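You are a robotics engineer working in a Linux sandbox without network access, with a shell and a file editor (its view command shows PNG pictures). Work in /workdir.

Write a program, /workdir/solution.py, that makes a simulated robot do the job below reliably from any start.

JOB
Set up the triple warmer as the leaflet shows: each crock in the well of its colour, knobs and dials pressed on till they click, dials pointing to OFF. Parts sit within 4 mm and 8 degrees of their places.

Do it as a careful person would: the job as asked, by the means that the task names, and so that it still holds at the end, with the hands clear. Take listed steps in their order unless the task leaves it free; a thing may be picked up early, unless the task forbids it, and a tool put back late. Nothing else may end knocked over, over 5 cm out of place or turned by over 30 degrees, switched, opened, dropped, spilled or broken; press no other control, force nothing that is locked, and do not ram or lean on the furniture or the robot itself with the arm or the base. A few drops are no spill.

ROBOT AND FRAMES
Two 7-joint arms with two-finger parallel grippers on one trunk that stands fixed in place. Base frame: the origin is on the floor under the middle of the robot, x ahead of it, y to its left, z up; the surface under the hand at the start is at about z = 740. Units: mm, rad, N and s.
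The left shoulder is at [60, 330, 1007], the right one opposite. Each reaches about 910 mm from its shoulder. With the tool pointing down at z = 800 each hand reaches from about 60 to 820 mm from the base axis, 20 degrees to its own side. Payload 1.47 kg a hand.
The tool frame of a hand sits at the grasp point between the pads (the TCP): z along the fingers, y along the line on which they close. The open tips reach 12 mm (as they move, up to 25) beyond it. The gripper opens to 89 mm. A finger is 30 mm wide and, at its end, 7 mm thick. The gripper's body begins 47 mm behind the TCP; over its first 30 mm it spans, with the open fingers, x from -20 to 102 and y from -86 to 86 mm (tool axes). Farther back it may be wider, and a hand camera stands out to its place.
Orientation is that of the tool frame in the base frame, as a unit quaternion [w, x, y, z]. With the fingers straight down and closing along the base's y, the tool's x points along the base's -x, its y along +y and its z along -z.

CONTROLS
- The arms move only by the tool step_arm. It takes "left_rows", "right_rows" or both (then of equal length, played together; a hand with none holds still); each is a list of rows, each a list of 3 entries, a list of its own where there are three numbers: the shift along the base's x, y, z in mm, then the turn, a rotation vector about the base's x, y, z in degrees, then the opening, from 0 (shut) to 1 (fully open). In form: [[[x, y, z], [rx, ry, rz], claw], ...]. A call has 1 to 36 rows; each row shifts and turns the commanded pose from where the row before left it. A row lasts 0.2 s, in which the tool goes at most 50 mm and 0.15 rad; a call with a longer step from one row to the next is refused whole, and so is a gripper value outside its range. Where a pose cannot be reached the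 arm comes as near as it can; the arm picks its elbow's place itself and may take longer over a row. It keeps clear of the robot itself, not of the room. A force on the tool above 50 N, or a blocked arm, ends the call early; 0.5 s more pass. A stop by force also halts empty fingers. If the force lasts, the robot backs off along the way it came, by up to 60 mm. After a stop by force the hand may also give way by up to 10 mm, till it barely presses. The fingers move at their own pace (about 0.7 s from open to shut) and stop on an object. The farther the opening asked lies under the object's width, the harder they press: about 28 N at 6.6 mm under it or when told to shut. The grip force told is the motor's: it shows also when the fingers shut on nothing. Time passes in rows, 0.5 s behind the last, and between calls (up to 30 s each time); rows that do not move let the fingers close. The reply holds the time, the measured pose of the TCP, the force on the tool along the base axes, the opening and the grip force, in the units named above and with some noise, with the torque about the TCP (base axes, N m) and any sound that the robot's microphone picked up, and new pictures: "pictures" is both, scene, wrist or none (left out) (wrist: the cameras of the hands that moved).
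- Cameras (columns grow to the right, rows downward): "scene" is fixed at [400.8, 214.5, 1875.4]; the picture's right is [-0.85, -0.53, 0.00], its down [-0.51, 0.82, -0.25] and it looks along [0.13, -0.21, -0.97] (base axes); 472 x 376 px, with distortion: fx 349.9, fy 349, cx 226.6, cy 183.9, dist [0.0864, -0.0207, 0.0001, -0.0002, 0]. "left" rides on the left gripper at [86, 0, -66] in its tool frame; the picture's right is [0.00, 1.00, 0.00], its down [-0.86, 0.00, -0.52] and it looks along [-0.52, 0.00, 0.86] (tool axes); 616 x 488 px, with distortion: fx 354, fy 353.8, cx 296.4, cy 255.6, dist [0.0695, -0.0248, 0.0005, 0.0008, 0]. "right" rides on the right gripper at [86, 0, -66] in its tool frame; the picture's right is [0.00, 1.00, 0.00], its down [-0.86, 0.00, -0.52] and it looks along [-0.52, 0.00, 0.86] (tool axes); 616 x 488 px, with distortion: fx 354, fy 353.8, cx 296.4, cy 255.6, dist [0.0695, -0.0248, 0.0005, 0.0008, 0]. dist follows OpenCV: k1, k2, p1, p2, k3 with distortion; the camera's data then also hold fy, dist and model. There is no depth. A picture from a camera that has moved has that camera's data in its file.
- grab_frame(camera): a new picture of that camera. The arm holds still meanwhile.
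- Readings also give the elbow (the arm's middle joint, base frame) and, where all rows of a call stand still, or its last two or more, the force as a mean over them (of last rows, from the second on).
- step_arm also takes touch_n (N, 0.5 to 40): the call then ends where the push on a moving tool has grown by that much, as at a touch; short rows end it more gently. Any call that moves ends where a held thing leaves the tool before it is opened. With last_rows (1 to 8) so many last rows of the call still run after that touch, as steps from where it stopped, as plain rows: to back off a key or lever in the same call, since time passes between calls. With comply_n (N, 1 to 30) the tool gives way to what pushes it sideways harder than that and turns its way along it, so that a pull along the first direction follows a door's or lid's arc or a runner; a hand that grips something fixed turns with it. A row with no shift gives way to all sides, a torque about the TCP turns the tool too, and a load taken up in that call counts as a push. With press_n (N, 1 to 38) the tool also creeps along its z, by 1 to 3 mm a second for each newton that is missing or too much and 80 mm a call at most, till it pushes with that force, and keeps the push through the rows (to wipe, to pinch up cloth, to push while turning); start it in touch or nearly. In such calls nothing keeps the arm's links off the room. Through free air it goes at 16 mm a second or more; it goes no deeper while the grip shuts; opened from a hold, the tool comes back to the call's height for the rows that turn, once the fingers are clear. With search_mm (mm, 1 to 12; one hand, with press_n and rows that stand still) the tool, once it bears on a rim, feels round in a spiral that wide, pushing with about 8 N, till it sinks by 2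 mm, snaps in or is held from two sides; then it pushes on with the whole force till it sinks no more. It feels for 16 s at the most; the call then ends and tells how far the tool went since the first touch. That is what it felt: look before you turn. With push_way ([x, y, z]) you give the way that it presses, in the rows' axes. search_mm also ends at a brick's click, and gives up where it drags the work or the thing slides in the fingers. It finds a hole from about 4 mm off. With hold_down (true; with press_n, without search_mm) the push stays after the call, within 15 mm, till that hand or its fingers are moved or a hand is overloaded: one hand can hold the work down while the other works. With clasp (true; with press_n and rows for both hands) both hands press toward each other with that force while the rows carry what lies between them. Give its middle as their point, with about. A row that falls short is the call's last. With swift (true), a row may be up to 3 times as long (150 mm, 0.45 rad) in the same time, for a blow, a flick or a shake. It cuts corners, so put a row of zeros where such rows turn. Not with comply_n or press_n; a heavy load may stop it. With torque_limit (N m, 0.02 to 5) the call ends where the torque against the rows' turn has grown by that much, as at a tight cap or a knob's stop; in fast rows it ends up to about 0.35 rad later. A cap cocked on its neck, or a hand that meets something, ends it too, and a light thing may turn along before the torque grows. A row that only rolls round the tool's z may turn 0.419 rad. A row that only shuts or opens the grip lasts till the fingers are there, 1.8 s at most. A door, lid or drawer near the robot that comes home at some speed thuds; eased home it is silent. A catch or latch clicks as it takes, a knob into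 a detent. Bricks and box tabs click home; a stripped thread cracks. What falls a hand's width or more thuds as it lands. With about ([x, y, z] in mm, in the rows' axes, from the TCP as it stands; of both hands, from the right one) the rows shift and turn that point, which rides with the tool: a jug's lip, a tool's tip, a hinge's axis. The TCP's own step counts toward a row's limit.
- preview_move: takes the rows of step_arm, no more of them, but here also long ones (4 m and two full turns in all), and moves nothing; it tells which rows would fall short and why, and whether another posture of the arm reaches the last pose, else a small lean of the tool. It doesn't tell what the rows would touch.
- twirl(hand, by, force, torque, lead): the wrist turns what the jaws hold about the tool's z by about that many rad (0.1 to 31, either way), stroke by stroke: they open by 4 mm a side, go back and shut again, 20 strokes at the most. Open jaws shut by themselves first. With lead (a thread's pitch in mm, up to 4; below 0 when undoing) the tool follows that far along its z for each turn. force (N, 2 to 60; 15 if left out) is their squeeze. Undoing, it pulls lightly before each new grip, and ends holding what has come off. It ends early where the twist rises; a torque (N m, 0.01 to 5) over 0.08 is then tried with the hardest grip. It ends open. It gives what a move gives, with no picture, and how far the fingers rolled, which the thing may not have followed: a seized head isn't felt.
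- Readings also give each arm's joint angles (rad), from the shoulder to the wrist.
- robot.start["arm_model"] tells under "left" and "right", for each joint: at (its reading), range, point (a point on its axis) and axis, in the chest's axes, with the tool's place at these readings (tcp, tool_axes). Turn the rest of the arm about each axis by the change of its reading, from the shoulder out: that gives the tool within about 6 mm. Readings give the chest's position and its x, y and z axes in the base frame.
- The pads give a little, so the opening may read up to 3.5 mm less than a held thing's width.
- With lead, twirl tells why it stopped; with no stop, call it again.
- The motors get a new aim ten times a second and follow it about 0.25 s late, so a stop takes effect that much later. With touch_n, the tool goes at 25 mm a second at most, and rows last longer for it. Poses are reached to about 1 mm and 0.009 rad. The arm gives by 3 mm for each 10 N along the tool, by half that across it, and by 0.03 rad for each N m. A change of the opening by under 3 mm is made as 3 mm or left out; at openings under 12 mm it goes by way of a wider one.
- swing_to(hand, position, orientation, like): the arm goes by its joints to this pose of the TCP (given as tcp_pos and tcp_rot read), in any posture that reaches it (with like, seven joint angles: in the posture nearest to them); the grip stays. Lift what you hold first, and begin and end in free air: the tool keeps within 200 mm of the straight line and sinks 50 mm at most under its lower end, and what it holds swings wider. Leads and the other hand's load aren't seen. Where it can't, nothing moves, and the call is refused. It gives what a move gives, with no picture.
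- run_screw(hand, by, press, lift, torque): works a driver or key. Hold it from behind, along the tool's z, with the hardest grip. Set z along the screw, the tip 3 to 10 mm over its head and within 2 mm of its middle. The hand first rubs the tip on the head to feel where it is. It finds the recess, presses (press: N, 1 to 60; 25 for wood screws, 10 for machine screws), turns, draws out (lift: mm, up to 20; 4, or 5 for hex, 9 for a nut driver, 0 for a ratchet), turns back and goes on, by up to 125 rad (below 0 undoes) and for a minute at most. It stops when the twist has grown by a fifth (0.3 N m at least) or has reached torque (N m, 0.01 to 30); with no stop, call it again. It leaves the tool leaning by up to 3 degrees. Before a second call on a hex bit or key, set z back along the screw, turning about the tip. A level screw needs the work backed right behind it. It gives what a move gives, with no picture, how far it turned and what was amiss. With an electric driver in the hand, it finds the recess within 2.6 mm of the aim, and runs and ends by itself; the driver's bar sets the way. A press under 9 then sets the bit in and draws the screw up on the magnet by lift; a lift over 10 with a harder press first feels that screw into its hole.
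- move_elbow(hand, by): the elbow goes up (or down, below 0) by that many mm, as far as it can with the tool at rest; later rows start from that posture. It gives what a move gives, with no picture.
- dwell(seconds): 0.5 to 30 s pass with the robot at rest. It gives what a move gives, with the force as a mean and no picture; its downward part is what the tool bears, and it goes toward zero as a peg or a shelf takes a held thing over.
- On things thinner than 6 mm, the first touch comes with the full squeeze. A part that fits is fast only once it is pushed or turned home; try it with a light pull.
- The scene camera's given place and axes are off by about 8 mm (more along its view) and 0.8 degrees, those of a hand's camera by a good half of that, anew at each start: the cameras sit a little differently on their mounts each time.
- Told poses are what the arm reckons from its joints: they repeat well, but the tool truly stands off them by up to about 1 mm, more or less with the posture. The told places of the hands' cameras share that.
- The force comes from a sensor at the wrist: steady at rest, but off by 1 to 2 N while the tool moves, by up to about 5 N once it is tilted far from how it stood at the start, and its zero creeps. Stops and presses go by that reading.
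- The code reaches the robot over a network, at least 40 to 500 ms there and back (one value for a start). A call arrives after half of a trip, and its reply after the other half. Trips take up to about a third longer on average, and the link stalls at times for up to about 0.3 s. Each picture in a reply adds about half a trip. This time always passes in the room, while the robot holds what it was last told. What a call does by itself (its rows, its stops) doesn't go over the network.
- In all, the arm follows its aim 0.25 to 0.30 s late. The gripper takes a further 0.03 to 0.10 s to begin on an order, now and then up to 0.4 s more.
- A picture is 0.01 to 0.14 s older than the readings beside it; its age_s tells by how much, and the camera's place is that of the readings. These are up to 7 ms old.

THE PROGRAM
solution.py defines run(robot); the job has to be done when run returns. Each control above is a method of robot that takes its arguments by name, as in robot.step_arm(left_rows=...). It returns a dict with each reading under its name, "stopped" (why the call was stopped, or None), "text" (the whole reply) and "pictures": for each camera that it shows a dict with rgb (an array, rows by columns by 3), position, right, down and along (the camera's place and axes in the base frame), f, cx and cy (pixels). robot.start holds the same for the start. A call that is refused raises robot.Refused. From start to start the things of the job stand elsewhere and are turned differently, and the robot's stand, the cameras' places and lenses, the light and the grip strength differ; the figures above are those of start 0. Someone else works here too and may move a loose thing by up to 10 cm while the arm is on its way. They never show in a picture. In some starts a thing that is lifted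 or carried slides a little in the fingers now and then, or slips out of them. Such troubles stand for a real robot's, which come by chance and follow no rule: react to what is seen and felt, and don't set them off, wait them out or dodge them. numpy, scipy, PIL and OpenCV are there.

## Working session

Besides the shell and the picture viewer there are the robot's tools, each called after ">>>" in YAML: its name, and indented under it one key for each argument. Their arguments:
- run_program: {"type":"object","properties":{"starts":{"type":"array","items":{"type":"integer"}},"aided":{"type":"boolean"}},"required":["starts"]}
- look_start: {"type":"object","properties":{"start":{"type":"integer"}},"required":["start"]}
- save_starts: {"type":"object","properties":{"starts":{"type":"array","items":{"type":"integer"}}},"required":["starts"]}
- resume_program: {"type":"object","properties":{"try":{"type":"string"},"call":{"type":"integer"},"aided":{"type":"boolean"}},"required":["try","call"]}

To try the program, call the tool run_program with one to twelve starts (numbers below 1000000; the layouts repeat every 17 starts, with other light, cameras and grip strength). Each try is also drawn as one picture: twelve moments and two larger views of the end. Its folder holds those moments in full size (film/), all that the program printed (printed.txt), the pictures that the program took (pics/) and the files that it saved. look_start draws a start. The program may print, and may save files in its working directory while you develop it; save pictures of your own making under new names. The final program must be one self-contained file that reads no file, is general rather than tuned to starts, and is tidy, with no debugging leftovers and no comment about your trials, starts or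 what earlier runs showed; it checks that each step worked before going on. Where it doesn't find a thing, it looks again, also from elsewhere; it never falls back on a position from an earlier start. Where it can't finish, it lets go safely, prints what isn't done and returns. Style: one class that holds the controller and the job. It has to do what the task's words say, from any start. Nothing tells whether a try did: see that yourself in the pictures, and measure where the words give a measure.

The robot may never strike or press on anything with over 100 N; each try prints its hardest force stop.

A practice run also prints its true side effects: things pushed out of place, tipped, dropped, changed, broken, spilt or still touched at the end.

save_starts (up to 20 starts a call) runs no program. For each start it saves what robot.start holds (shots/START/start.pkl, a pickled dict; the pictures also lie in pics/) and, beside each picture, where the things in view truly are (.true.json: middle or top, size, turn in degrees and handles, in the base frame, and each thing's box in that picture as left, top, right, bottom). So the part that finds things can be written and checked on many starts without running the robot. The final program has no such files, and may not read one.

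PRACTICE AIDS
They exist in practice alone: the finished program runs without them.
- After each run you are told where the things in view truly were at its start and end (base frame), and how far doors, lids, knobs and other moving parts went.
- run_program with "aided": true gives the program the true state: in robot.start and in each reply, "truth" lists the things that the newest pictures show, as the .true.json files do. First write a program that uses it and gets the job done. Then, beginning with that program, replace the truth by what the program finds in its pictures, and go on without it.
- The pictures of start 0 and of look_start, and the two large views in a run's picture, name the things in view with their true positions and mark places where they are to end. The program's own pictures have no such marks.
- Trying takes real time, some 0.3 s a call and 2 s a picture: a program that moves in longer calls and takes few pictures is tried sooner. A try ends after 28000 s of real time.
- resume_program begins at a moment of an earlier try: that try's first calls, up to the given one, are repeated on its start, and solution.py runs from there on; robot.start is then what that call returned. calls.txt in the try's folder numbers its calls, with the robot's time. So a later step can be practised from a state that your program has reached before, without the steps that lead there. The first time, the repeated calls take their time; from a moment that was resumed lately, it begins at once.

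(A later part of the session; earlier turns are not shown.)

```bash
cd /workdir && cat src/g_job.py | head -520
```

```text
# ---------------------------------------------------------------------------------------------
# The controller and the job
# ---------------------------------------------------------------------------------------------

MOST_TRIES = 10
LEAST_SUPPORT = 0.36
TAP_HEADINGS = (180, 120, 240, 60, 300, 0)


class Setback(Exception):
    """A step went wrong; it may work when tried again after a new look."""


class WarmerSetup:
    def __init__(self, robot):
        self.robot = robot
        self.readings = dict(robot.start)
        self.claw = dict.fromkeys(HANDS, 1.0)
        self.mount = dict.fromkeys(HANDS)
        self.lens = {}
        self.away = set(HANDS)
        self.load = None
        self.deck, self.deck_lost = None, False
        self.parts, self.seats = [], list_seats()
        self.board, self.ridges, self.reserved = None, [], []
        self.snapped = False
        self.floors = [UNKNOWN_TABLE]
        self.fixtures = [(shift(y=490), WALL_SOLID)]

    # ----- The robot -------------------------------------------------------------------------

    def command(self, control, **arguments):
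        reply = getattr(self.robot, control)(**arguments)
        self.readings.update(reply)
        self.snapped |= "heard: snap" in reply["text"]
        return reply

    def tool(self, hand):
        pose = shift(*self.readings[hand + "_tcp_pos"])
        pose[:3, :3] = Rotation.from_quat(np.roll(self.readings[hand + "_tcp_rot"], -1)).as_matrix()
        return pose

    def joints(self, hand):
        return np.array(self.readings[hand + "_joint angles"])

    def opening(self, hand):
        return self.readings[hand + "_opening"]

    def force(self, hand):
        return np.array(self.readings[hand + "_contact_force"])

    def step(self, hand, offset=(0, 0, 0), rotation=(0, 0, 0), rows=1, **options):
        row = [(np.array(offset) / rows).tolist(), (np.array(rotation) / rows).tolist(), self.claw[hand]]
        reply = self.command("step_arm", **{hand + "_rows": [row] * rows}, **options)
        self.check_load(hand)
        return reply

    def glide(self, hand, goal, speed=100.0, **options):
        """Moves in a straight line; tells whether something stopped the move."""
        here = self.tool(hand)
        offset, rotation = spot(goal) - spot(here), untwist(goal @ inverse(here))[3:]
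        rows = np.ceil(max(np.linalg.norm(offset) / (0.2 * speed), np.linalg.norm(rotation) / 4))
        return bool(self.step(hand, offset, rotation, int(np.clip(rows, 1, 36)), **options)["stopped"])

    def set_opening(self, hand, opening):
        claw = float(np.clip(opening / FULL_OPENING, 0, 1))
        if claw != self.claw[hand]:
            self.claw[hand] = claw
            self.step(hand)

    def check_load(self, hand):
        if self.load and (self.opening(hand) < max(self.load.width - 6, self.load.width / 2)
                          or "left the tool" in str(self.readings["stopped"])):
            part, self.load = self.load.part, None
            part.lost_at = spot(self.tool(hand))
            raise Setback(f"the {part.kind} slipped out of the fingers")

    def swing(self, hand, goal, joints, splits=3):
        """Swings to a pose with these joint angles; a swing that is refused is made in halves."""
        try:
            reply = self.command("swing_to", hand=hand, position=spot(goal).tolist(), like=joints.tolist(),
                                 orientation=np.roll(Rotation.from_matrix(goal[:3, :3]).as_quat(), 1).tolist())
        except self.robot.Refused:
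            if not splits:
                raise
            middle = (self.joints(hand) + joints) / 2
            self.swing(hand, arm_frames(hand, middle)[2], middle, splits - 1)
            self.swing(hand, goal, joints, splits - 1)
            return
        self.check_load(hand)
        if "left the tool" in str(reply["stopped"]):
            self.swing(hand, goal, joints)
        elif reply["stopped"]:
            raise Setback(f"the {hand} arm was stopped on its way: {reply['stopped']}")

    def travel(self, hand, goal):
        """Swings through free air, by way of higher poses where the direct way isn't clear."""
        for other in self.away - {hand}:
            self.park(other)
        self.away.add(hand)
        self.route(hand, goal)

    def park(self, hand):
        self.route(hand, parked(hand))
        self.away.discard(hand)

    def route(self, hand, goal):
        """Swings to a pose; where that fails, it tries again from a little higher and by a detour."""
        middles = [[], [posture(hand, parked(hand))[0]]]
        for _ in range(6):
            way = self.best_way(hand, goal, middles)
            try:
                for stop in way:
                    for joints in swing_stops(hand, self.joints(hand), stop):
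                        self.swing(hand, goal if joints is way[-1] else arm_frames(hand, joints)[2], joints)
                if way:
                    return
            except self.robot.Refused:
                if self.tool(hand)[2, 3] < 980:
                    self.glide(hand, shift(z=35) @ self.tool(hand), 25, touch_n=5)
            middles = [[joints] for joints in detours(hand, 3)]
        raise Setback(f"the {hand} arm found no way")

    def best_way(self, hand, goal, middles):
        """The joint angles at the stops of a clear way to a pose through one of these middles, if there is one."""
        ends = start, end = np.array([self.joints(hand), posture(hand, goal)[0]])
        if not middles[0] and self.room(hand, np.linspace(start, end, 30)).min() > 25:
            return [end]
        end_places, end_gaps = spot(arm_frames(hand, ends)[2]), self.room(hand, ends)
        firsts, lasts = ([[]] + [[stop] for stop in raised(hand, joints)] for joints in ends)
        best, least_cost = [], np.inf
        for first, middle, last in itertools.product(firsts, middles, lasts):
            way = first + middle + last + [end]
            path = np.vstack([np.linspace(a, b, 25) for a, b in zip([start] + way, way)])
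            places, gaps = spot(arm_frames(hand, path)[2]), self.room(hand, path)
            wanted = (end_gaps + 0.2 * np.linalg.norm(places[:, None] - end_places, axis=2)).min(1, initial=5) - 1
            shortfall = np.max(wanted - gaps, initial=0)
            cost = len(way) - min(gaps.min(), 25) / 3 - gaps.mean() / 5 + bool(self.load) * places[:, 2].max() / 50
            if shortfall < 6 and cost + 10 * shortfall < least_cost:
                best, least_cost = way, cost + 10 * shortfall
        return best

    def room(self, hand, joints):
        """How far the arm, its gripper and its load stay from everything, at each set of joint angles."""
        balls = padded_gripper(self.opening(hand))
        if self.load:
            hull = carry(self.load.pose, SHAPES[self.load.part.kind].hull)
            balls = np.vstack([balls, np.c_[hull, np.zeros(len(hull))]])
        solids = self.floors + self.obstacles(hand, self.load and self.load.part)
        return np.minimum(clearance(carry(arm_frames(hand, joints)[2], balls[:, :3]), balls[:, 3], solids, 40.0),
                          clearance(*arm_balls(hand, joints), solids, 40.0))

    def look(self, hand):
        picture = self.command("grab_frame", camera=hand)["pictures"][hand]
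        self.lens[hand] = make_view(picture, hand, self.tool(hand), self.opening(hand), self.mount[hand])
        return self.lens[hand]

    # ----- What is where ---------------------------------------------------------------------

    def known_parts(self, without=None):
        return [part for part in self.parts if part is not without and part.lost_at is None]

    def screens(self, without=None):
        """The warmer and the parts as obstacles, each where it was last seen."""
        things = [(part.pose, SHAPES[part.kind].solid) for part in self.known_parts(without)]
        return things + self.ridges + ([] if self.deck is None else [(self.deck, warmer_solid)])

    def obstacles(self, hand, without=None):
        other = -SIDE[hand]
        idle_arm = (shift(y=330 * other), box((0, 440), (-70, 70), (1055, 1500)))
        pedestals = [(shift(*SHOULDER[side]), PEDESTAL_SOLID) for side in HANDS]
        return self.screens(without) + self.fixtures + self.reserved + pedestals + [idle_arm]

    def floor_levels(self, place, radius):
        """Heights of the surfaces that lie within a radius of a place."""
        points = np.vstack([circle(radius)[0], circle(radius / 2)[0], [0, 0, 0]]) + [place[0], place[1], TABLE_Z + 5]
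        heights = np.full(len(points), TABLE_Z)
        for pose, solid in self.floors[1:] + [(self.deck, WARMER_BLOCK)]:
            heights[solid(carry(inverse(pose), points)) < 0] = pose[2, 3]
        return np.unique(heights)

    def on_warmer(self, part):
        place = middle_of(part.kind, part.pose)
        return place[2] > TABLE_Z + 20 and WARMER_BLOCK(spot(inverse(self.deck), *place) * [1, 1, 0]) < 8

    def open_views(self, hand, tools):
        """Those tool poses that the arm can take with room to spare, and the strain of each."""
        joints, strain = posture(hand, tools)
        good = np.isfinite(strain) & (joints[:, 5] > 0)
        good[good] = self.room(hand, joints[good]) > 12
        return tools[good], strain[good] + 0.15 * np.abs(joints[good, 6])

    def eyes_at(self, hand, tools):
        return tools @ inverse(self.lens[hand].tool) @ self.lens[hand].eye

    def coverage(self, hand, eyes, points):
        """How well a camera at each of these poses would show each point, from 0 to 1."""
        view = Record(**{**vars(self.lens[hand]), "eye": np.eye(4)})
        free = cv2.erode(view.free, np.ones((21, 21), np.uint8))
        return sample(free, project(view, carry(inverse(eyes), points)))

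    def tour(self, hand, tools):
        """Takes a picture from each of these poses, always going on to the nearest."""
        tools, views = list(tools), []
        self.set_opening(hand, 0)
        while tools:
            distances = np.abs(posture(hand, np.array(tools))[0] - self.joints(hand)).max(1)
            self.travel(hand, tools.pop(distances.argmin()))
            views.append(self.look(hand))
        return views

    def find_warmer(self):
        for x, y in ((520, 120), (520, -120), (430, 0), (600, 0), (520, 280), (520, -280)):
            hand = "left" if y > 0 else "right"
            deck = locate_deck(*self.tour(hand, [shift(x, y, 1090) @ turn("y", -38) @ POINT_DOWN]))
            if deck is not None:
                return deck
        raise Setback("the warmer wasn't found")

    def move_deck(self, deck):
        for seat in self.seats:
            if seat.part:
                seat.part.pose = deck @ inverse(self.deck) @ seat.part.pose
        self.deck = deck

    def calibrate_camera(self, hand):
        """Finds the camera's error on its mount from views of the deck that differ as much as they can."""
        target = spot(self.deck, y=60 * SIDE[hand])
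        tools = viewpoints(target, 240, range(-165, 166, 15), range(-15, 61, 15), (31, 16))
        tools, costs = self.open_views(hand, tools)
        costs = 0.4 * costs + np.maximum(angle_between(spot(tools, *CAMERA_AT) - target, UP) - 40, 0) / 20
        chosen = [costs.argmin()]
        while len(chosen) < 6:
            novelty = np.linalg.norm(tools[:, None, :3, :3] - tools[chosen, :3, :3], axis=(2, 3)).min(1)
            chosen.append(np.argmax(novelty - costs))
        views = self.tour(hand, tools[chosen])
        best = max((calibrate(self.deck @ shift(x, y), views) for x in (0, -9, 9) for y in (0, -9, 9)),
                   key=lambda result: result.support)
        if best.support < 0.6:
            raise Setback(f"the {hand} camera's pictures don't match the warmer")
        self.deck, self.mount[hand] = best.deck, best.mount

    def scan(self, hand, middle, half, most):
        """Takes pictures from above until they cover a part of the table."""
        points = plan_grid((middle[0], middle[1], TABLE_Z + 35), half, 25).reshape(-1, 3)
        targets = plan_grid((middle[0], middle[1], TABLE_Z + 15), half, 70) + np.random.uniform(0, 50, 3) * [1, 1, 0]
        tools, costs = self.open_views(hand, viewpoints(targets, 380, range(-90, 91, 30), (20, 35, 50), (31,)))
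        if not len(tools):
            return []
        self.set_opening(hand, 0)
        eyes = self.eyes_at(hand, tools)
        steepness = np.clip((48 - angle_between(spot(eyes)[:, None] - points, UP)) / 20, 0, 1)
        quality, seen, chosen = self.coverage(hand, eyes, points) * steepness, np.zeros(len(points)), []
        while len(chosen) < most and (len(chosen) < 2 or np.mean(0.2 ** seen) > 0.05):
            chosen.append(np.argmax(quality @ 0.2 ** seen / (1 + 0.3 * costs)))
            seen += quality[chosen[-1]]
            costs[np.linalg.norm(spot(eyes) - spot(eyes[chosen[-1]]), axis=1) < 100] += 5
        return self.tour(hand, tools[chosen])

    def side_of_table(self, hand):
        return spot(self.deck) + [-45, 285 * SIDE[hand], 0], (265, 290)

    def scan_side(self, hand):
        return self.scan(hand, *self.side_of_table(hand), 7)

    def survey(self):
        """Finds the warmer, its surroundings and all the parts."""
        self.parts, self.ridges, self.floors = [], [], [UNKNOWN_TABLE]
        self.deck = self.find_warmer()
        self.fixtures = [(shift(y=self.deck[1, 3] + 595), WALL_SOLID),
                         (self.deck @ shift(160, 0, -DECK_HEIGHT), box((0, 300), (-300, 300), (0, 300)))]
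        views = []
        for hand in sorted(HANDS, key=lambda hand: hand not in self.away):
            self.calibrate_camera(hand)
            views += self.scan_side(hand)
        self.map_table(views)
        self.find_parts(views)
        for _ in range(2):
            if self.missing():
                self.find_parts([view for hand in HANDS for view in self.scan_side(hand)])
        if self.missing():
            raise Setback("not found: " + ", ".join(self.missing()))
        self.name_crocks()
        return True

    def map_table(self, views):
        """Places the mats, the slotted board, the leaflet and the wall."""
        top, low = (plan_of(views, self.deck, TABLE_Z + height) for height in (BOARD_HEIGHT, 0))
        x, y, _ = np.moveaxis(carry(inverse(self.deck), top.grid), -1, 0)
        mats = [locate_flat(top, views, MAT, (side * y > 280) & (np.abs(x) < 200)) for side in (1, -1)]
        self.board = locate_flat(top, views, BOARD, (x < -130) & (x > -280) & (np.abs(y) < 150))
        flats = [(pose, MAT_SOLID) for pose in mats] + [(self.board, BOARD_SOLID)]
        self.floors = [TABLE] + [flat for flat in flats if flat[0] is not None]
        if self.board is not None:
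            self.ridges = [(self.board @ shift(x, y), RIDGE_SOLID) for x in (-6.5, 6.5) for y in HOLDERS]
        leaflet = locate_leaflet(low, (x > 130) & (np.abs(y) < 150))
        leaflet = self.fixtures[-1] if leaflet is None else (leaflet @ turn("y", LEAFLET_LEAN), LEAFLET_SOLID)
        wall = shift(y=locate_side(low, self.deck, 1))
        self.fixtures = [(wall, WALL_SOLID), (wall, SILL_SOLID), leaflet]

    def missing(self):
        found = [part.kind for part in self.known_parts()]
        return [kind for kind in SEATING if found.count(kind) < sum(seat.kind == kind for seat in self.seats)]

    def sightings(self, views):
        """Matches in these pictures for the parts that are missing, the large ones first."""
        for cue, kinds in (("crock", ["crock"]), ("lid", ["lid"]), ("holder", ["rest"]),
                           ("small", ["dial", "knob", "cup", "rest"])):
            if not set(kinds) & set(self.missing()):
                continue
            if cue == "holder":
                places = [] if self.board is None else [spot(self.board, y=offset) for offset in HOLDERS]
            else:
                places = likely_places(cue, views, self.deck)
            for place in itertools.islice(filter(self.is_open, places), 30):
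                matches = [self.match(kind, views, place) for kind in kinds if kind in self.missing()]
                yield from sorted(filter(None, matches), key=lambda match: -match.support)[:1]

    def find_parts(self, views):
        for match in self.sightings(views):
            if not self.on_warmer(match):
                self.parts.append(Record(kind=match.kind, pose=match.pose, shade=match.shade, colour=None,
                                         lost_at=None, places=[], tries=0))

    def name_crocks(self):
        crocks = [part for part in self.parts if part.kind == "crock"]
        for crock, colour in zip(sorted(crocks, key=lambda crock: -redness(crock.shade)), STATIONS):
            crock.colour = colour

    def is_open(self, place):
        """Whether a place lies on the table, off the leaflet and off the parts that are known."""
        x, y, _ = spot(inverse(self.deck), *place)
        point = np.array([[place[0], place[1], TABLE_Z + 15]])
        return (-310 < x < 300 and abs(y) < 600 and clearance(point, np.zeros(1), self.fixtures) > 0
                and all(np.linalg.norm((middle_of(part.kind, part.pose) - place)[:2]) > SHAPES[part.kind].radius
                        for part in self.known_parts()))

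    def is_credible(self, match, without=None):
        """Whether the pictures bear a match out, and it is neither a known part nor reaches into something."""
        hull, middle = carry(match.pose, SHAPES[match.kind].hull), middle_of(match.kind, match.pose)
        twins = [part for part in self.known_parts(without) if part.kind == match.kind]
        return (match.support > LEAST_SUPPORT
                and clearance(hull, np.zeros(len(hull)), self.screens(without) + self.floors) > -6
                and all(np.linalg.norm(middle_of(part.kind, part.pose) - middle) > 12 for part in twins))

    def match(self, kind, views, place, without=None):
        """The best match of a kind of part that rests on a level surface near a place, if it is credible."""
        views = [view for view in views if sample(view.free, project(view, place[None]))[0] > 0.5]
        views = sorted(views, key=lambda view: np.linalg.norm(spot(view.eye) - place))[:4]
        if not views:
            return None
        screens, reach = self.screens(without), 27 if kind == "cup" else 12
        match = hunt(kind, views, place, reach, self.floor_levels(place, reach + SHAPES[kind].radius), screens)
        match.shade = shade(kind, match.pose, views)
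        return match if self.is_credible(match, without) and (without or colour_suits(kind, match.shade)) else None

    def comb(self, kind, views, middle, half=(97, 97)):
        """Matches of a part at any attitude around a place, the best first; the edges of known things don't count."""
        if not views:
            return []
        known = [(self.deck, deck_outline)] + [(part.pose, SHAPES[part.kind].outline) for part in self.known_parts()]
        screens = self.screens()
        views = [without_outlines(view, known, screens) for view in views]
        places = np.vstack([plan_grid((middle[0], middle[1], TABLE_Z + CUBE * level), half, CUBE).reshape(-1, 3)
                            for level in (0.5, 1.5, 2.5)])
        gaps = clearance(places[:, None], np.zeros(1), screens + self.floors, 200.0)
        places = places[gaps < CUBE / 2 + np.hypot(SHAPES[kind].radius, SHAPES[kind].height / 2)]
        matches = [refined(kind, pose, views, screens) for pose in rummage(kind, views, places, screens)[:50]]
        matches = [polished(match, views, screens) for match in distinct(matches)[:5]]
        return [Record(**vars(match), shade=shade(kind, match.pose, views))
                for match in distinct(matches) if self.is_credible(match)][:3]

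    def views_around(self, place):
        points = plan_grid((place[0], place[1], TABLE_Z + 30), (91, 91), 45).reshape(-1, 3)
        points[WARMER_BLOCK(carry(inverse(self.deck), points)) < 0, 2] += DECK_HEIGHT - 20
        return self.views_of(points, 5, (270, 330), self.screens(), nearest_hand(place))

    def search(self, part):
        """Matches for a lost part: around where it was lost, then on the whole table, then on and by the warmer."""
        views = self.views_around(part.lost_at)
        yield from self.comb(part.kind, views, part.lost_at)
        yield from self.sightings(views)
        for hand in sorted(HANDS, key=lambda hand: hand != nearest_hand(part.lost_at)):
            views = self.scan_side(hand)
            yield from self.sightings(views)
            yield from self.comb(part.kind, views, *self.side_of_table(hand))
        places = carry(self.deck, [(x, y, 0) for x in (-110, 90) for y in (-200, 0, 200)])
        for place in sorted(places, key=lambda place: np.linalg.norm(place - part.lost_at)):
            yield from self.comb(part.kind, self.views_around(place), place)

    def could_be(self, part, match):
        """Whether a match has a part's kind, and a crock's colour too."""
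        if match.kind == part.kind == "crock":
            crocks = [crock for crock in self.parts if crock.kind == "crock"]
            return part is min(crocks, key=lambda crock: abs(redness(crock.shade) - redness(match.shade)))
        return match.kind == part.kind

    def find_again(self, part):
        ghosts = []
        for match in self.search(part):
            if self.could_be(part, match) and all(np.linalg.norm(spot(match.pose) - ghost) > 6 for ghost in ghosts):
                part.pose = match.pose
                if self.locate(part):
                    part.lost_at = None
                    return
                ghosts.append(spot(match.pose))
        self.parts = [other for other in self.parts if other is not part]
        raise Setback(f"the {part.kind} wasn't found again")

    def views_of(self, points, count, distances, screens, hand):
        """Takes pictures that show these points, from directions that differ."""
        target = points.mean(0)
        self.set_opening(hand, 0)
        tools = np.vstack([viewpoints(target, distance, range(-165, 166, 15), range(-30, 61, 15), (25, 10))
                           for distance in distances])
        tools, costs = self.open_views(hand, tools)
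        if not len(tools):
            return []
        eyes = self.eyes_at(hand, tools)
        sights = spot(eyes) - target
        costs += 3 * (1 - self.coverage(hand, eyes, points).mean(1)) + np.linalg.norm(sights, axis=1) / 100
        costs += np.maximum(np.abs(angle_between(sights, UP) - 36) - 6, 0) / 15 + np.random.uniform(0, 0.15, len(costs))
        near = np.argsort(costs)[:60 * count]
        hidden = [1 - in_sight(points, spot(eye), screens + self.fixtures).mean() for eye in eyes[near]]
        costs = costs[near] + 3 * np.array(hidden)
        chosen = [near[costs.argmin()]]
        while len(chosen) < count:
            apart = angle_between(sights[near, None], sights[chosen]).min(1)
            chosen.append(near[np.argmin(costs + np.maximum(65 - apart, 0) / 20 + 2 * (apart < 20))])
        return self.tour(hand, tools[chosen])

    def close_views(self, part, count, hand=None):
        shape = SHAPES[part.kind]
        hull = carry(part.pose, shape.hull[::1 + len(shape.hull) // 12])
        points = np.vstack([hull, 2 * middle_of(part.kind, part.pose) - hull])
        views = self.views_of(points, count, shape.radius + np.array([175, 240]), self.screens(part),
                              hand or nearest_hand(spot(part.pose)))
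        if not views:
            raise Setback(f"the camera can't get near the {part.kind}")
        return views

    def locate(self, part):
        """Brings a loose part's pose up to date from close views; tells whether it is there."""
        views = self.close_views(part, 2 if tilt_of(part.pose) < 20 and part.lost_at is None else 3)
        screens = self.screens(part)
        matches = [refined(part.kind, part.pose, views, screens),
                   self.match(part.kind, views, middle_of(part.kind, part.pose), part)]
        match = distinct(filter(None, matches))[0]
        if match.support < 0.5 or part.lost_at is not None:
            match = polished(match, views, screens)
        if not self.is_credible(match, part):
            return False
        part.pose = fit_part(part.kind, match.pose, views, screens, (3, 3, 3, 5, 5, 5), rounds=((3, 2, 2),))
        if tilt_of(part.pose) < LEVEL[part.kind]:
            part.pose = fit_part(part.kind, levelled(part.kind, part.pose), views, screens, (2, 2, 2, 0.01, 0.01, 2),
                                 rounds=((3, 2),))
        if part.kind == "dial" and tilt_of(part.pose) < 60:
            marked = with_pointer(part.pose, views, screens)
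            part.pose = flipped("dial", part.pose) if marked is None else marked
        elif part.kind == "cup":
            part.pose = with_mouth(part.pose, views, screens)
        return True

    def measure(self, part):
        if not self.locate(part):
            part.lost_at = middle_of(part.kind, part.pose)
            raise Setback(f"the {part.kind} isn't where it was")

    def track_deck(self, view):
        """Brings the warmer's pose up to date from a picture that should show it."""
        screens = self.screens()[:-1]
        deck = fit(deck_outline, self.deck, [view], (4, 4, 1, 0.01, 0.01, 1), screens, ((12, 9, 6), (4, 3, 2, 2)))
        self.deck_lost = support(deck_outline, deck, [view], screens) < 0.3
        if self.deck_lost:
            raise Setback("the warmer isn't where it was")
        self.move_deck(deck)

    def find_deck_again(self):
        views = self.scan(nearest_hand(spot(self.deck)), spot(self.deck), (150, 240), 4)
        yaws = heading(self.deck[:3, 0]) + np.arange(-40, 41, 1.5)
        for _, deck in match_flat(plan_of(views, self.deck, self.deck[2, 3]), DECK, yaws)[:3]:
            deck = fit(deck_outline, deck, views, (4, 4, 1, 0.01, 0.01, 1))
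            if support(deck_outline, deck, views) > 0.35:
                self.move_deck(deck)
                self.deck_lost = False
                return
        raise Setback("the warmer wasn't found again")

    # ----- Planning --------------------------------------------------------------------------

    def seat_pose(self, seat):
        if not seat.carrier:
            return self.deck @ seat.offset
        return (seat.carrier.part.pose if seat.carrier.part else self.seat_pose(seat.carrier)) @ seat.offset

    def seat_goals(self, seat):
        return self.seat_pose(seat) @ {"rest": SPINS[::12], "dial": SPINS[:1]}.get(seat.kind, SPINS)

    def plan_move(self, part, goals, goal_costs, entry=0, keep_spin=False):
        """The easiest way to take a part and bring it into one of the goal poses, or None.

        The part's spin about its own axis is free, unless it has to be kept.
        """
        spins = SPINS[::12] if part.kind == "rest" else SPINS @ turn("z", np.random.uniform(0, 15))
        if tilt_of(part.pose) > 16 and tilt_of(part.pose) < 164 and part.kind != "rest":
            spins = turn("z", heading(part.pose[2, :3])) @ SPINS[[0, 1, 2, 10, 11, 12, 13, 14, 22, 23]]
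        lift, best = lift_for(entry), Record(cost=MOST_EFFORT)
        way = part.pose[:3, 2] if part.kind == "crock" else None
        for spare in (14, 6):
            for hand in sorted(HANDS, key=lambda hand: hand != nearest_hand(spot(part.pose))):
                obstacles = self.obstacles(hand, part)
                for grip in sorted(grips_of(part.kind), key=lambda grip: abs(grip.lean)):
                    setting = lift, padded_gripper(grip.width, grip.width + spare), self.floors, obstacles
                    picks = part.pose @ spins @ grip.tools[:, None]
                    taking = efforts(hand, picks, *setting, best.cost, way)
                    if way is not None and tilt_of(part.pose) > 16:
                        taking = np.maximum(taking, efforts(hand, picks, *setting, best.cost))
                    taking += grip.costs[:, None]
                    rows = np.flatnonzero(taking.min(1) < best.cost)
                    if not len(rows):
```

```bash
cd /workdir && sed -n 520,942p src/g_job.py
```

```text
                    if not len(rows):
                        continue
                    puts = (goals @ spins if keep_spin else goals) @ grip.tools[rows, None]
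                    putting = goal_costs + efforts(hand, puts, *setting, best.cost - taking.min() - np.min(goal_costs))
                    for row, put, cost in zip(rows, puts, putting):
                        j = np.argmin(cost + taking[row] * keep_spin if keep_spin else cost)
                        i = j if keep_spin else taking[row].argmin()
                        if taking[row, i] + cost[j] < best.cost:
                            best = Record(cost=taking[row, i] + cost[j], hand=hand, grip=grip, spare=spare, lift=lift,
                                          pick=picks[row, i], put=put[j], spin=spins[i], way=way)
            if hasattr(best, "hand"):
                return best
        return None

    def plan_seating(self, part, seat):
        if tilt_of(part.pose) > (16 if part.kind in ("crock", "lid") else 6) and part.kind != "rest":
            return None
        return self.plan_move(part, self.seat_goals(seat), 0, seat.entry, keep_spin=part.kind == "dial")

    def onward_costs(self, part, poses, goals, goal_costs, entry):
        """For each of these poses of a part, how much harder than from the best one its way into a goal pose is."""
        costs = np.full(len(poses), MOST_EFFORT)
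        for hand, grip in itertools.product(HANDS, grips_of(part.kind)):
            balls = padded_gripper(grip.width, grip.width + 10)
            setting = lift_for(entry), balls, self.floors, self.obstacles(hand, part)
            picks, puts = poses[:, None] @ SPINS[::12] @ grip.tools[:, None, None], goals @ grip.tools[:, None]
            rough = grip.costs + efforts(hand, picks[:, ::7], *setting).min((1, 2))
            if np.isfinite(rough).any():
                row = np.argmin(rough + efforts(hand, puts[:, ::2 * (len(goals) // 40) + 1], *setting).min(1))
                putting = grip.costs[row] + np.min(goal_costs + efforts(hand, puts[row], *setting))
                costs = np.minimum(costs, putting + efforts(hand, picks[row], *setting, MOST_EFFORT - putting).min(1))
        return np.minimum(costs - costs.min(), 6)

    def free_places(self, part):
        """Level places on the table with room around them, as poses, and their costs."""
        radius = SHAPES[part.kind].radius
        points = plan_grid(spot(self.deck, -20), (175, 540), 20).reshape(-1, 3)
        column = points[:, None] * [1, 1, 0] + [(0, 0, TABLE_Z + z) for z in (14, 30, 60)]
        gaps = clearance(column, np.zeros(3), self.screens(part) + self.fixtures, 110.0) - radius
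        reach = np.min([np.linalg.norm((points - SHOULDER[hand])[:, :2], axis=1) for hand in HANDS], 0)
        costs = np.where(gaps > 15, (np.maximum(80 - gaps, 0) / 35) ** 2 + ((reach - 450) / 160) ** 2, np.inf)
        x, y, _ = carry(inverse(self.deck), points).T
        costs[(x > 70) & (np.abs(y) < 290)] = np.inf
        places, place_costs = list(part.places), []
        for index in np.argsort(costs):
            if len(place_costs) == 8 or costs[index] > 8:
                break
            if all(np.linalg.norm((points[index] - other)[:2]) > 55 for other in places):
                levels = self.floor_levels(points[index], radius + 18)
                if len(levels) == 1:
                    places.append(np.r_[points[index, :2], levels[0]])
                    place_costs.append(costs[index])
        return np.reshape(places[len(part.places):], (-1, 3)), np.array(place_costs)

    def plan_relay(self, part):
        """A move that sets a part down where it is easy to go on from: upright if it can be, else on its side."""
        places, place_costs = self.free_places(part)
        seat = next(seat for seat in self.seats if suits(part, seat) and not seat.part)
        goals, costs, entry = self.seat_goals(seat), 0, seat.entry
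        for tilts in map(np.array, RELAY_TILTS[part.kind] if len(places) else ()):
            lying = tilts[0] > 0
            stances = shift(z=2 * lying) @ stance(part.kind, tilts[:, None], np.arange(0, 360, 30.0))
            poses = shift(*places.T)[:, None] @ stances[:, None]
            onward = self.onward_costs(part, poses[0].reshape(-1, 4, 4), goals, costs, entry).reshape(len(places), -1)
            onward = onward if lying else onward.min(1, keepdims=True) + 0 * onward
            costs = np.tile((np.abs(tilts - tilts[0])[:, None, None] / 15 + place_costs[:, None] + onward).ravel(), 2)
            goals, entry = np.vstack([poses.reshape(-1, 4, 4) @ spin for spin in SPINS[::12]]), 0
            move = self.plan_move(part, goals, costs - costs.min())
            if move:
                return move
        return None

    def plan_shove(self, part):
        """A push with the closed fingers that brings a part on the table out into the open, or None."""
        hull, middle = carry(part.pose, SHAPES[part.kind].hull), middle_of(part.kind, part.pose)
        floor, things = self.floor_levels(middle, 5).max(), self.screens(part) + self.fixtures
        frames, lengths = self.deck @ SPINS, np.arange(0, 221, 10.0)
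        offsets = lengths[:, None] * frames[:, None, :3, 0]
        gaps = clearance(hull + offsets[..., None, :] + 3 * UP, np.zeros(len(hull)), things + self.floors)
        x, y, _ = np.moveaxis(carry(inverse(self.deck), middle + offsets), -1, 0)
        free = np.minimum.accumulate((gaps > min(gaps[0, 0], 0) - 1) & (x > -220) & (np.abs(y) < 560), 1)
        room = clearance((middle + offsets)[..., None, :], np.zeros(1), things, 50 + SHAPES[part.kind].radius)
        gains = np.where(free, room - room[0, 0] - lengths / 12, 0)
        leans, asides = np.array(list(itertools.product(range(-40, 41, 10), (0, -8, 8)))).T
        rises = np.minimum(0.4 * np.ptp(hull[:, 2]), 8) + 15 * np.abs(np.sin(np.radians(leans)))
        tips = (shift(0, asides, floor + rises - middle[2]) @ turn("z", [[90], [-90]]) @ turn("y", leans)
                @ POINT_DOWN @ shift(z=-tip_reach(0))).reshape(-1, 4, 4)
        for index, hand in itertools.product(np.argsort(-gains.max(1)), HANDS):
            way, length = frames[index, :3, 0], lengths[gains[index].argmax()]
            behind = np.max((middle - hull) @ way) + 18
            starts = shift(*middle - behind * way) @ turn("z", heading(way)) @ tips
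            along = shift(*(np.linspace(0, length + 10, 8)[:, None] * way).T)[:, None] @ starts
            setting = 50, padded_gripper(0), self.floors
            if gains[index].max() > 3:
                costs = (efforts(hand, starts, *setting, self.obstacles(hand))
                         + efforts(hand, along, *setting, self.obstacles(hand, part)).max(0))
                if costs.min() < MOST_EFFORT:
                    return Record(hand=hand, start=starts[costs.argmin()], end=along[-1, costs.argmin()],
                                  goal=middle + length * way)
        return None

    # ----- Handling --------------------------------------------------------------------------

    def pick_up(self, part, move):
        hand, kind = move.hand, part.kind
        grasp = inverse(part.pose) @ move.pick
        self.travel(hand, lifted(move.pick, move.lift, move.way))
        self.set_opening(hand, move.grip.width + move.spare)
        self.confirm(part, self.look(hand))
        self.glide(hand, lifted(part.pose @ grasp, move.lift - 10, move.way))
        self.glide(hand, part.pose @ grasp, 25, touch_n=5)
        if np.linalg.norm(spot(self.tool(hand)) - spot(part.pose @ grasp)) > 3:
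            self.back_off(hand, move.way)
            raise Setback(f"the fingers met something on the way to the {kind}")
        self.set_opening(hand, 0)
        if abs(self.opening(hand) - move.grip.width + 1) > 4 or self.opening(hand) < 2:
            self.set_opening(hand, move.grip.width + move.spare)
            self.back_off(hand, move.way)
            raise Setback(f"the fingers didn't close on the {kind} as they should")
        self.load = Record(part=part, move=move, width=self.opening(hand), site=move.spin @ move.grip.site,
                           pose=inverse(self.tool(hand)) @ part.pose, origin=part.pose)
        self.load.pose[1, 3] -= spot(self.load.pose @ self.load.site)[1]
        if self.glide(hand, shift(z=move.lift) @ self.tool(hand), 60):
            raise Setback(f"the {kind} didn't come free")

    def confirm(self, part, view):
        """Checks in a last picture that a part hasn't moved, and takes over its exact place."""
        screens = self.screens(part)
        pose = fit_part(part.kind, part.pose, [view], screens, (3, 3, 0.3, 0.3, 0.3, 1.5), rounds=((8, 5, 3), (2, 2)))
        outline = SHAPES[part.kind].outline
        if len(seen_outline(outline, part.pose, view, screens)[0]) < 15:
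            return
        if np.linalg.norm(spot(pose) - spot(part.pose)) > 4 or support(outline, pose, [view], screens) < 0.25:
            raise Setback(f"the {part.kind} has moved")
        part.pose = pose

    def back_off(self, hand, way=None):
        self.glide(hand, lifted(self.tool(hand), 55, way), 60)

    def let_go(self, hand):
        load, self.load = self.load, None
        load.part.pose = self.tool(hand) @ load.pose
        self.set_opening(hand, load.width + load.move.spare)
        self.back_off(hand)

    def see_load(self, view):
        """Brings the held part's pose in the hand up to date; where it doesn't match, the part may have slid."""
        load, kind = self.load, self.load.part.kind
        screens, expected = self.screens(load.part), view.tool @ load.pose
        pivot = shift(*spot(expected @ load.site)) @ turn("z", heading(view.tool[:3, 1]) - 90)
        overhang = np.sign(spot(inverse(pivot) @ expected)[1]) * (kind == "crock")
        slack = {"crock": (2, 1, 2, 3, 4, 3), "rest": (1.2, 0.4, 1, 0.6, 1.2, 0.6)}.get(kind, (2, 0.4, 2, 0.6, 4, 0.6))
        outline, doubt = SHAPES[kind].outline, 0.14 if kind == "rest" else 0.04

        def fitted(aside, drop, lean, sag):
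            start = pivot @ twist((aside, 0, -drop, -sag * overhang, lean, 0)) @ inverse(pivot) @ expected
            pose = fit_part(kind, start, [view], screens, slack, pivot)
            return support(outline, pose, [view], screens) - doubt * bool(aside or drop or lean), pose

        options = [fitted(0, 0, 0, 0)]
        if 0 < support(outline, expected, [view], screens) < 0.42 and options[0][0] < (0.62 if overhang else 0.5):
            slides = itertools.product((0, 4, -4), (0, 4, 8), (0, 10, -10), (0, 4, 8) if overhang else (0,))
            options += [fitted(*slide) for slide in slides]
        score, pose = max(options, key=lambda option: option[0])
        if score > 0.25:
            marked = with_pointer(pose, [view], screens) if kind == "dial" else None
            load.pose = inverse(view.tool) @ (pose if marked is None else marked)
        load.part.pose = view.tool @ load.pose

    def see_seat(self, hand, seat):
        """Takes a picture and brings the load, the warmer and what carries the seat up to date."""
        view = self.look(hand)
        if self.load:
            self.see_load(view)
        self.track_deck(view)
        self.see_carrier(seat, [view])
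        return view

    def see_carrier(self, seat, views):
        """Follows the crock or lid that carries a seat; it has some play in its own seat."""
        if seat.carrier:
            base = seat.carrier.part
            starts = [base.pose, *(self.seat_pose(seat.carrier) @ NUDGES)][:8 if base.kind == "lid" else 1]
            base.pose = best_fit(base.kind, starts, views, self.screens(base), (2, 2, 0.5, 0.2, 0.2, 0.01))[0]

    def seated_tool(self, hand, seat):
        """The tool pose that puts the held part into its seat with the least turning."""
        pose = self.seat_pose(seat)
        spin = heading((inverse(pose) @ self.tool(hand) @ self.load.pose)[:3, 0])
        spin = {"dial": 0, "rest": 180 * round(spin / 180)}.get(seat.kind, spin)
        return pose @ turn("z", spin) @ inverse(self.load.pose)

    def lower(self, hand, goal, seat):
        """Lowers the held part until it touches, a dial feeling round for its shaft; tells whether it got in."""
        deep_enough = goal[2, 3] + np.clip(0.4 * seat.entry, 3.5, 8)
        self.glide(hand, shift(z=-5) @ goal, 12, touch_n=4)
        if seat.kind == "dial" and self.tool(hand)[2, 3] > deep_enough:
            self.step(hand, rows=3, press_n=6, search_mm=4, push_way=[0, 0, -1])
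        return self.tool(hand)[2, 3] < deep_enough

    def insert(self, hand, seat, move):
        """Lowers the held part into its seat; where it lands on the rim, it is tried a little to each side."""
        self.travel(hand, shift(z=move.lift) @ move.put)
        for radius in (0, 1.2, 2.4):
            for height in (seat.entry + 9, seat.entry + 4):
                self.see_seat(hand, seat)
                self.glide(hand, shift(z=height) @ self.seated_tool(hand, seat), 25, touch_n=5)
            for aside in [np.eye(4)] + [shift(*spot(turn("z", a), radius)) for a in TAP_HEADINGS if radius]:
                goal = aside @ self.seated_tool(hand, seat)
                self.glide(hand, shift(z=seat.entry + 2) @ goal, 25, touch_n=5)
                if self.lower(hand, goal, seat):
                    self.let_go(hand)
                    return
                self.glide(hand, shift(z=seat.entry + 4) @ goal, 60)
            self.glide(hand, shift(z=seat.entry + 25) @ goal, 60)
        raise Setback(f"the {seat.name} doesn't go in")

    def set_down(self, planned):
        """Sets the held part down where this tool pose was meant to bring it."""
        move, part = self.load.move, self.load.part
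        hand, goal = move.hand, planned @ inverse(move.pick) @ self.load.origin
        self.travel(hand, shift(z=move.lift) @ planned)
        self.see_load(self.look(hand))
        spin = heading((inverse(goal) @ planned @ self.load.pose)[:3, 0])
        put = goal @ turn("z", spin) @ inverse(self.load.pose)
        part.places.append(spot(goal))
        if not self.glide(hand, shift(z=12) @ put, 25, touch_n=5):
            self.glide(hand, shift(z=-3 if tilt_of(goal) < 45 else 0) @ put, 10, touch_n=3)
        if self.tool(hand)[2, 3] - put[2, 3] > 6:
            self.glide(hand, shift(z=move.lift) @ put, 60)
            raise Setback(f"something lies where the {part.kind} was to go")
        self.let_go(hand)

    def put_back(self):
        """Frees the hand of its part: where the part came from, or else on whatever lies below."""
        hand = self.load.move.hand
        with contextlib.suppress(Setback):
            self.set_down(self.load.move.pick)
        with contextlib.suppress(Setback):
            if self.load:
                self.glide(hand, shift(z=TABLE_Z - self.tool(hand)[2, 3]) @ self.tool(hand), 25, touch_n=6)
                self.let_go(hand)

    def sits_in(self, seat, views):
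        """Fits a part's pose near its seat; tells whether it sits there, and a dial whether it points to OFF."""
        part, wanted = seat.part, self.seat_pose(seat)
        screens = self.screens(part)
        spin = turn("z", heading((inverse(wanted) @ part.pose)[:3, 0]))
        plays = {"rest": turn("y", (0, 3, -3)), "lid": NUDGES}.get(part.kind, NUDGES[:1])
        pose, score = best_fit(part.kind, wanted @ plays @ spin, views, screens, (1, 1, 0.5, 0.7, 0.7, 0.5))
        miss = inverse(wanted) @ pose
        if score < 0.35 or np.linalg.norm(spot(miss)) > 3.8 or tilt_of(miss) > 6:
            return False
        if part.kind == "dial":
            pose = with_pointer(pose, views, screens)
            if pose is None or abs(heading((inverse(wanted) @ pose)[:3, 0])) > (7 if seat.clicked else 4):
                return False
        part.pose = pose if part.kind == "rest" else wanted @ shift(*spot(miss)[:2]) @ turn("z", heading(miss[:3, 0]))
        return True

    def check_seated(self, seat):
        hand = seat.hand
        if hand in self.away and self.sits_in(seat, [self.see_seat(hand, seat)]):
            return True
        views = self.close_views(seat.part, 3, hand)
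        self.track_deck(views[-1])
        self.see_carrier(seat, views)
        return self.sits_in(seat, views)

    def press_home(self, seat):
        """Presses on a part's top with the edge of the closed fingertips until it snaps."""
        part = seat.part
        leans = np.array([8, -8, 16, -16, 24, 32, 40])
        tips = shift(z=SHAPES[part.kind].height) @ turn("y", -leans) @ POINT_DOWN
        touches = (SPINS[:, None] @ tips @ shift(14 * np.sign(leans), 0, -tip_reach(0))).reshape(-1, 4, 4)
        tools, balls = part.pose @ touches, padded_gripper(0)
        costs = {side: efforts(side, tools, 50, balls, self.floors, self.obstacles(side, part))
                 + 0.3 * (side != seat.hand) for side in HANDS}
        hand = seat.hand = min(HANDS, key=lambda side: costs[side].min())
        touch = touches[costs[hand].argmin()]
        self.travel(hand, shift(z=50) @ part.pose @ touch)
        self.set_opening(hand, 0)
        self.see_seat(hand, seat)
        self.glide(hand, shift(z=8) @ part.pose @ touch, 25, touch_n=5)
        self.glide(hand, shift(z=-4) @ part.pose @ touch, 10, touch_n=3)
        for force in (12, 20, 28, 34, 38):
            if not self.snapped:
                self.step(hand, rows=5, press_n=force, push_way=[0, 0, -1], comply_n=2)
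        for _ in range(3):
            if not self.snapped and self.force(hand)[2] < 43:
                self.step(hand, (0, 0, -1), rows=3)
        seat.clicked, seat.presses = self.snapped, seat.presses + 1
        self.back_off(hand)

    # ----- The job ---------------------------------------------------------------------------

    def loose_parts(self):
        return [part for part in self.parts if not any(part is seat.part for seat in self.seats)]

    def parts_for(self, seat):
        return [part for part in self.loose_parts() if suits(part, seat) and part.tries < MOST_TRIES]

    def relay(self, part):
        """Moves a part to a free place; tells whether there was a way."""
        move = self.plan_relay(part)
        if move:
            self.pick_up(part, move)
            self.set_down(move.put)
        return bool(move)

    def shove(self, part):
        """Pushes a part out of a tight place; tells whether there was a way."""
        push = None if self.on_warmer(part) else self.plan_shove(part)
        if push:
            self.travel(push.hand, shift(z=50) @ push.start)
            self.set_opening(push.hand, 0)
            self.confirm(part, self.look(push.hand))
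            if not self.glide(push.hand, push.start, 25, touch_n=4):
                self.glide(push.hand, push.end, 25, touch_n=6)
                part.lost_at = push.goal + spot(self.tool(push.hand)) - spot(push.end)
            self.back_off(push.hand)
        return bool(push)

    def effort_to_take(self, part):
        move = self.plan_move(part, part.pose[None], 0, keep_spin=True)
        return move.cost if move else np.inf

    def gets_shut_in(self, part):
        """Whether the parts that are seated before this one will make it much harder to take."""
        earlier = itertools.takewhile(lambda seat: seat.kind != part.kind, self.seats)
        self.reserved = [(self.seat_pose(seat), SHAPES[seat.kind].solid) for seat in earlier if not seat.carrier]
        later, self.reserved = self.effort_to_take(part), []
        return later > 2 and later > self.effort_to_take(part) + 0.8

    def fetch_out(self, part):
        if part.lost_at is None and self.gets_shut_in(part):
            self.measure(part)
            self.relay(part)
        return True

    def fetch(self, seat):
        """Puts a part into a seat, or else brings it or its neighbour to a better place."""
        place = spot(self.seat_pose(seat))
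        part = min(self.parts_for(seat), key=lambda part: (part.tries // 4, not self.on_warmer(part),
                                                           np.linalg.norm(spot(part.pose) - place)))
        part.tries += 1
        self.measure(part)
        move = self.plan_seating(part, seat)
        if move:
            self.pick_up(part, move)
            self.snapped = False
            self.insert(move.hand, seat, move)
            seat.part, seat.hand, seat.clicked, seat.presses = part, move.hand, self.snapped, 0
        elif not self.relay(part) and not self.shove(part):
            others = [other for other in self.loose_parts() if other is not part]
            neighbour = min(others, key=lambda other: np.linalg.norm(spot(other.pose) - spot(part.pose)), default=None)
            if neighbour is None or np.linalg.norm(spot(neighbour.pose) - spot(part.pose)) > 130:
                raise Setback(f"there is no way to take the {part.kind}")
            self.measure(neighbour)
            self.relay(neighbour)

    def advance(self, seat):
        """Takes one step toward filling a seat; returns True once nothing more is to be done for it."""
        stray = next((part for part in self.loose_parts()
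                      if self.on_warmer(part) and not suits(part, seat) and part.tries < MOST_TRIES), None)
        if stray:
            stray.tries += 1
            self.measure(stray)
            self.relay(stray)
        elif seat.part is None:
            if not self.parts_for(seat):
                return True
            self.fetch(seat)
        elif not self.check_seated(seat):
            if not seat.clicked:
                seat.part = None
            raise Setback(f"the {seat.name} doesn't sit right")
        elif seat.clicked or seat.kind not in PRESSED_ON:
            seat.done = True
        elif seat.presses < 3:
            self.press_home(seat)
        else:
            seat.part = None
            raise Setback(f"the {seat.name} doesn't click")
        return seat.done

    def attempt(self, step, *arguments):
        """Runs a step, once all that was lost is found, and returns its result.

        After a setback it frees the hand and returns False.
        """
        try:
            if self.deck_lost:
                self.find_deck_again()
            for part in self.parts:
                if part.lost_at is not None:
                    self.find_again(part)
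            return step(*arguments)
        except (Setback, self.robot.Refused) as setback:
            print("Setback:", setback)
            if self.load:
                self.put_back()
            return False

    def install(self, seat):
        if not seat.carrier or seat.carrier.done:
            any(self.attempt(self.advance, seat) for _ in range(24))

    def run(self):
        if any(self.attempt(self.survey) for _ in range(3)):
            for part in self.parts:
                any(self.attempt(self.fetch_out, part) for _ in range(3))
            for seat in self.seats:
                self.install(seat)
        for hand in 3 * HANDS:
            if hand in self.away:
                self.attempt(self.park, hand)
        undone = [seat.name for seat in self.seats if not seat.done]
        print("Not done: " + ", ".join(undone) if undone else "The warmer is set up.")


def run(robot):
    WarmerSetup(robot).run()
```

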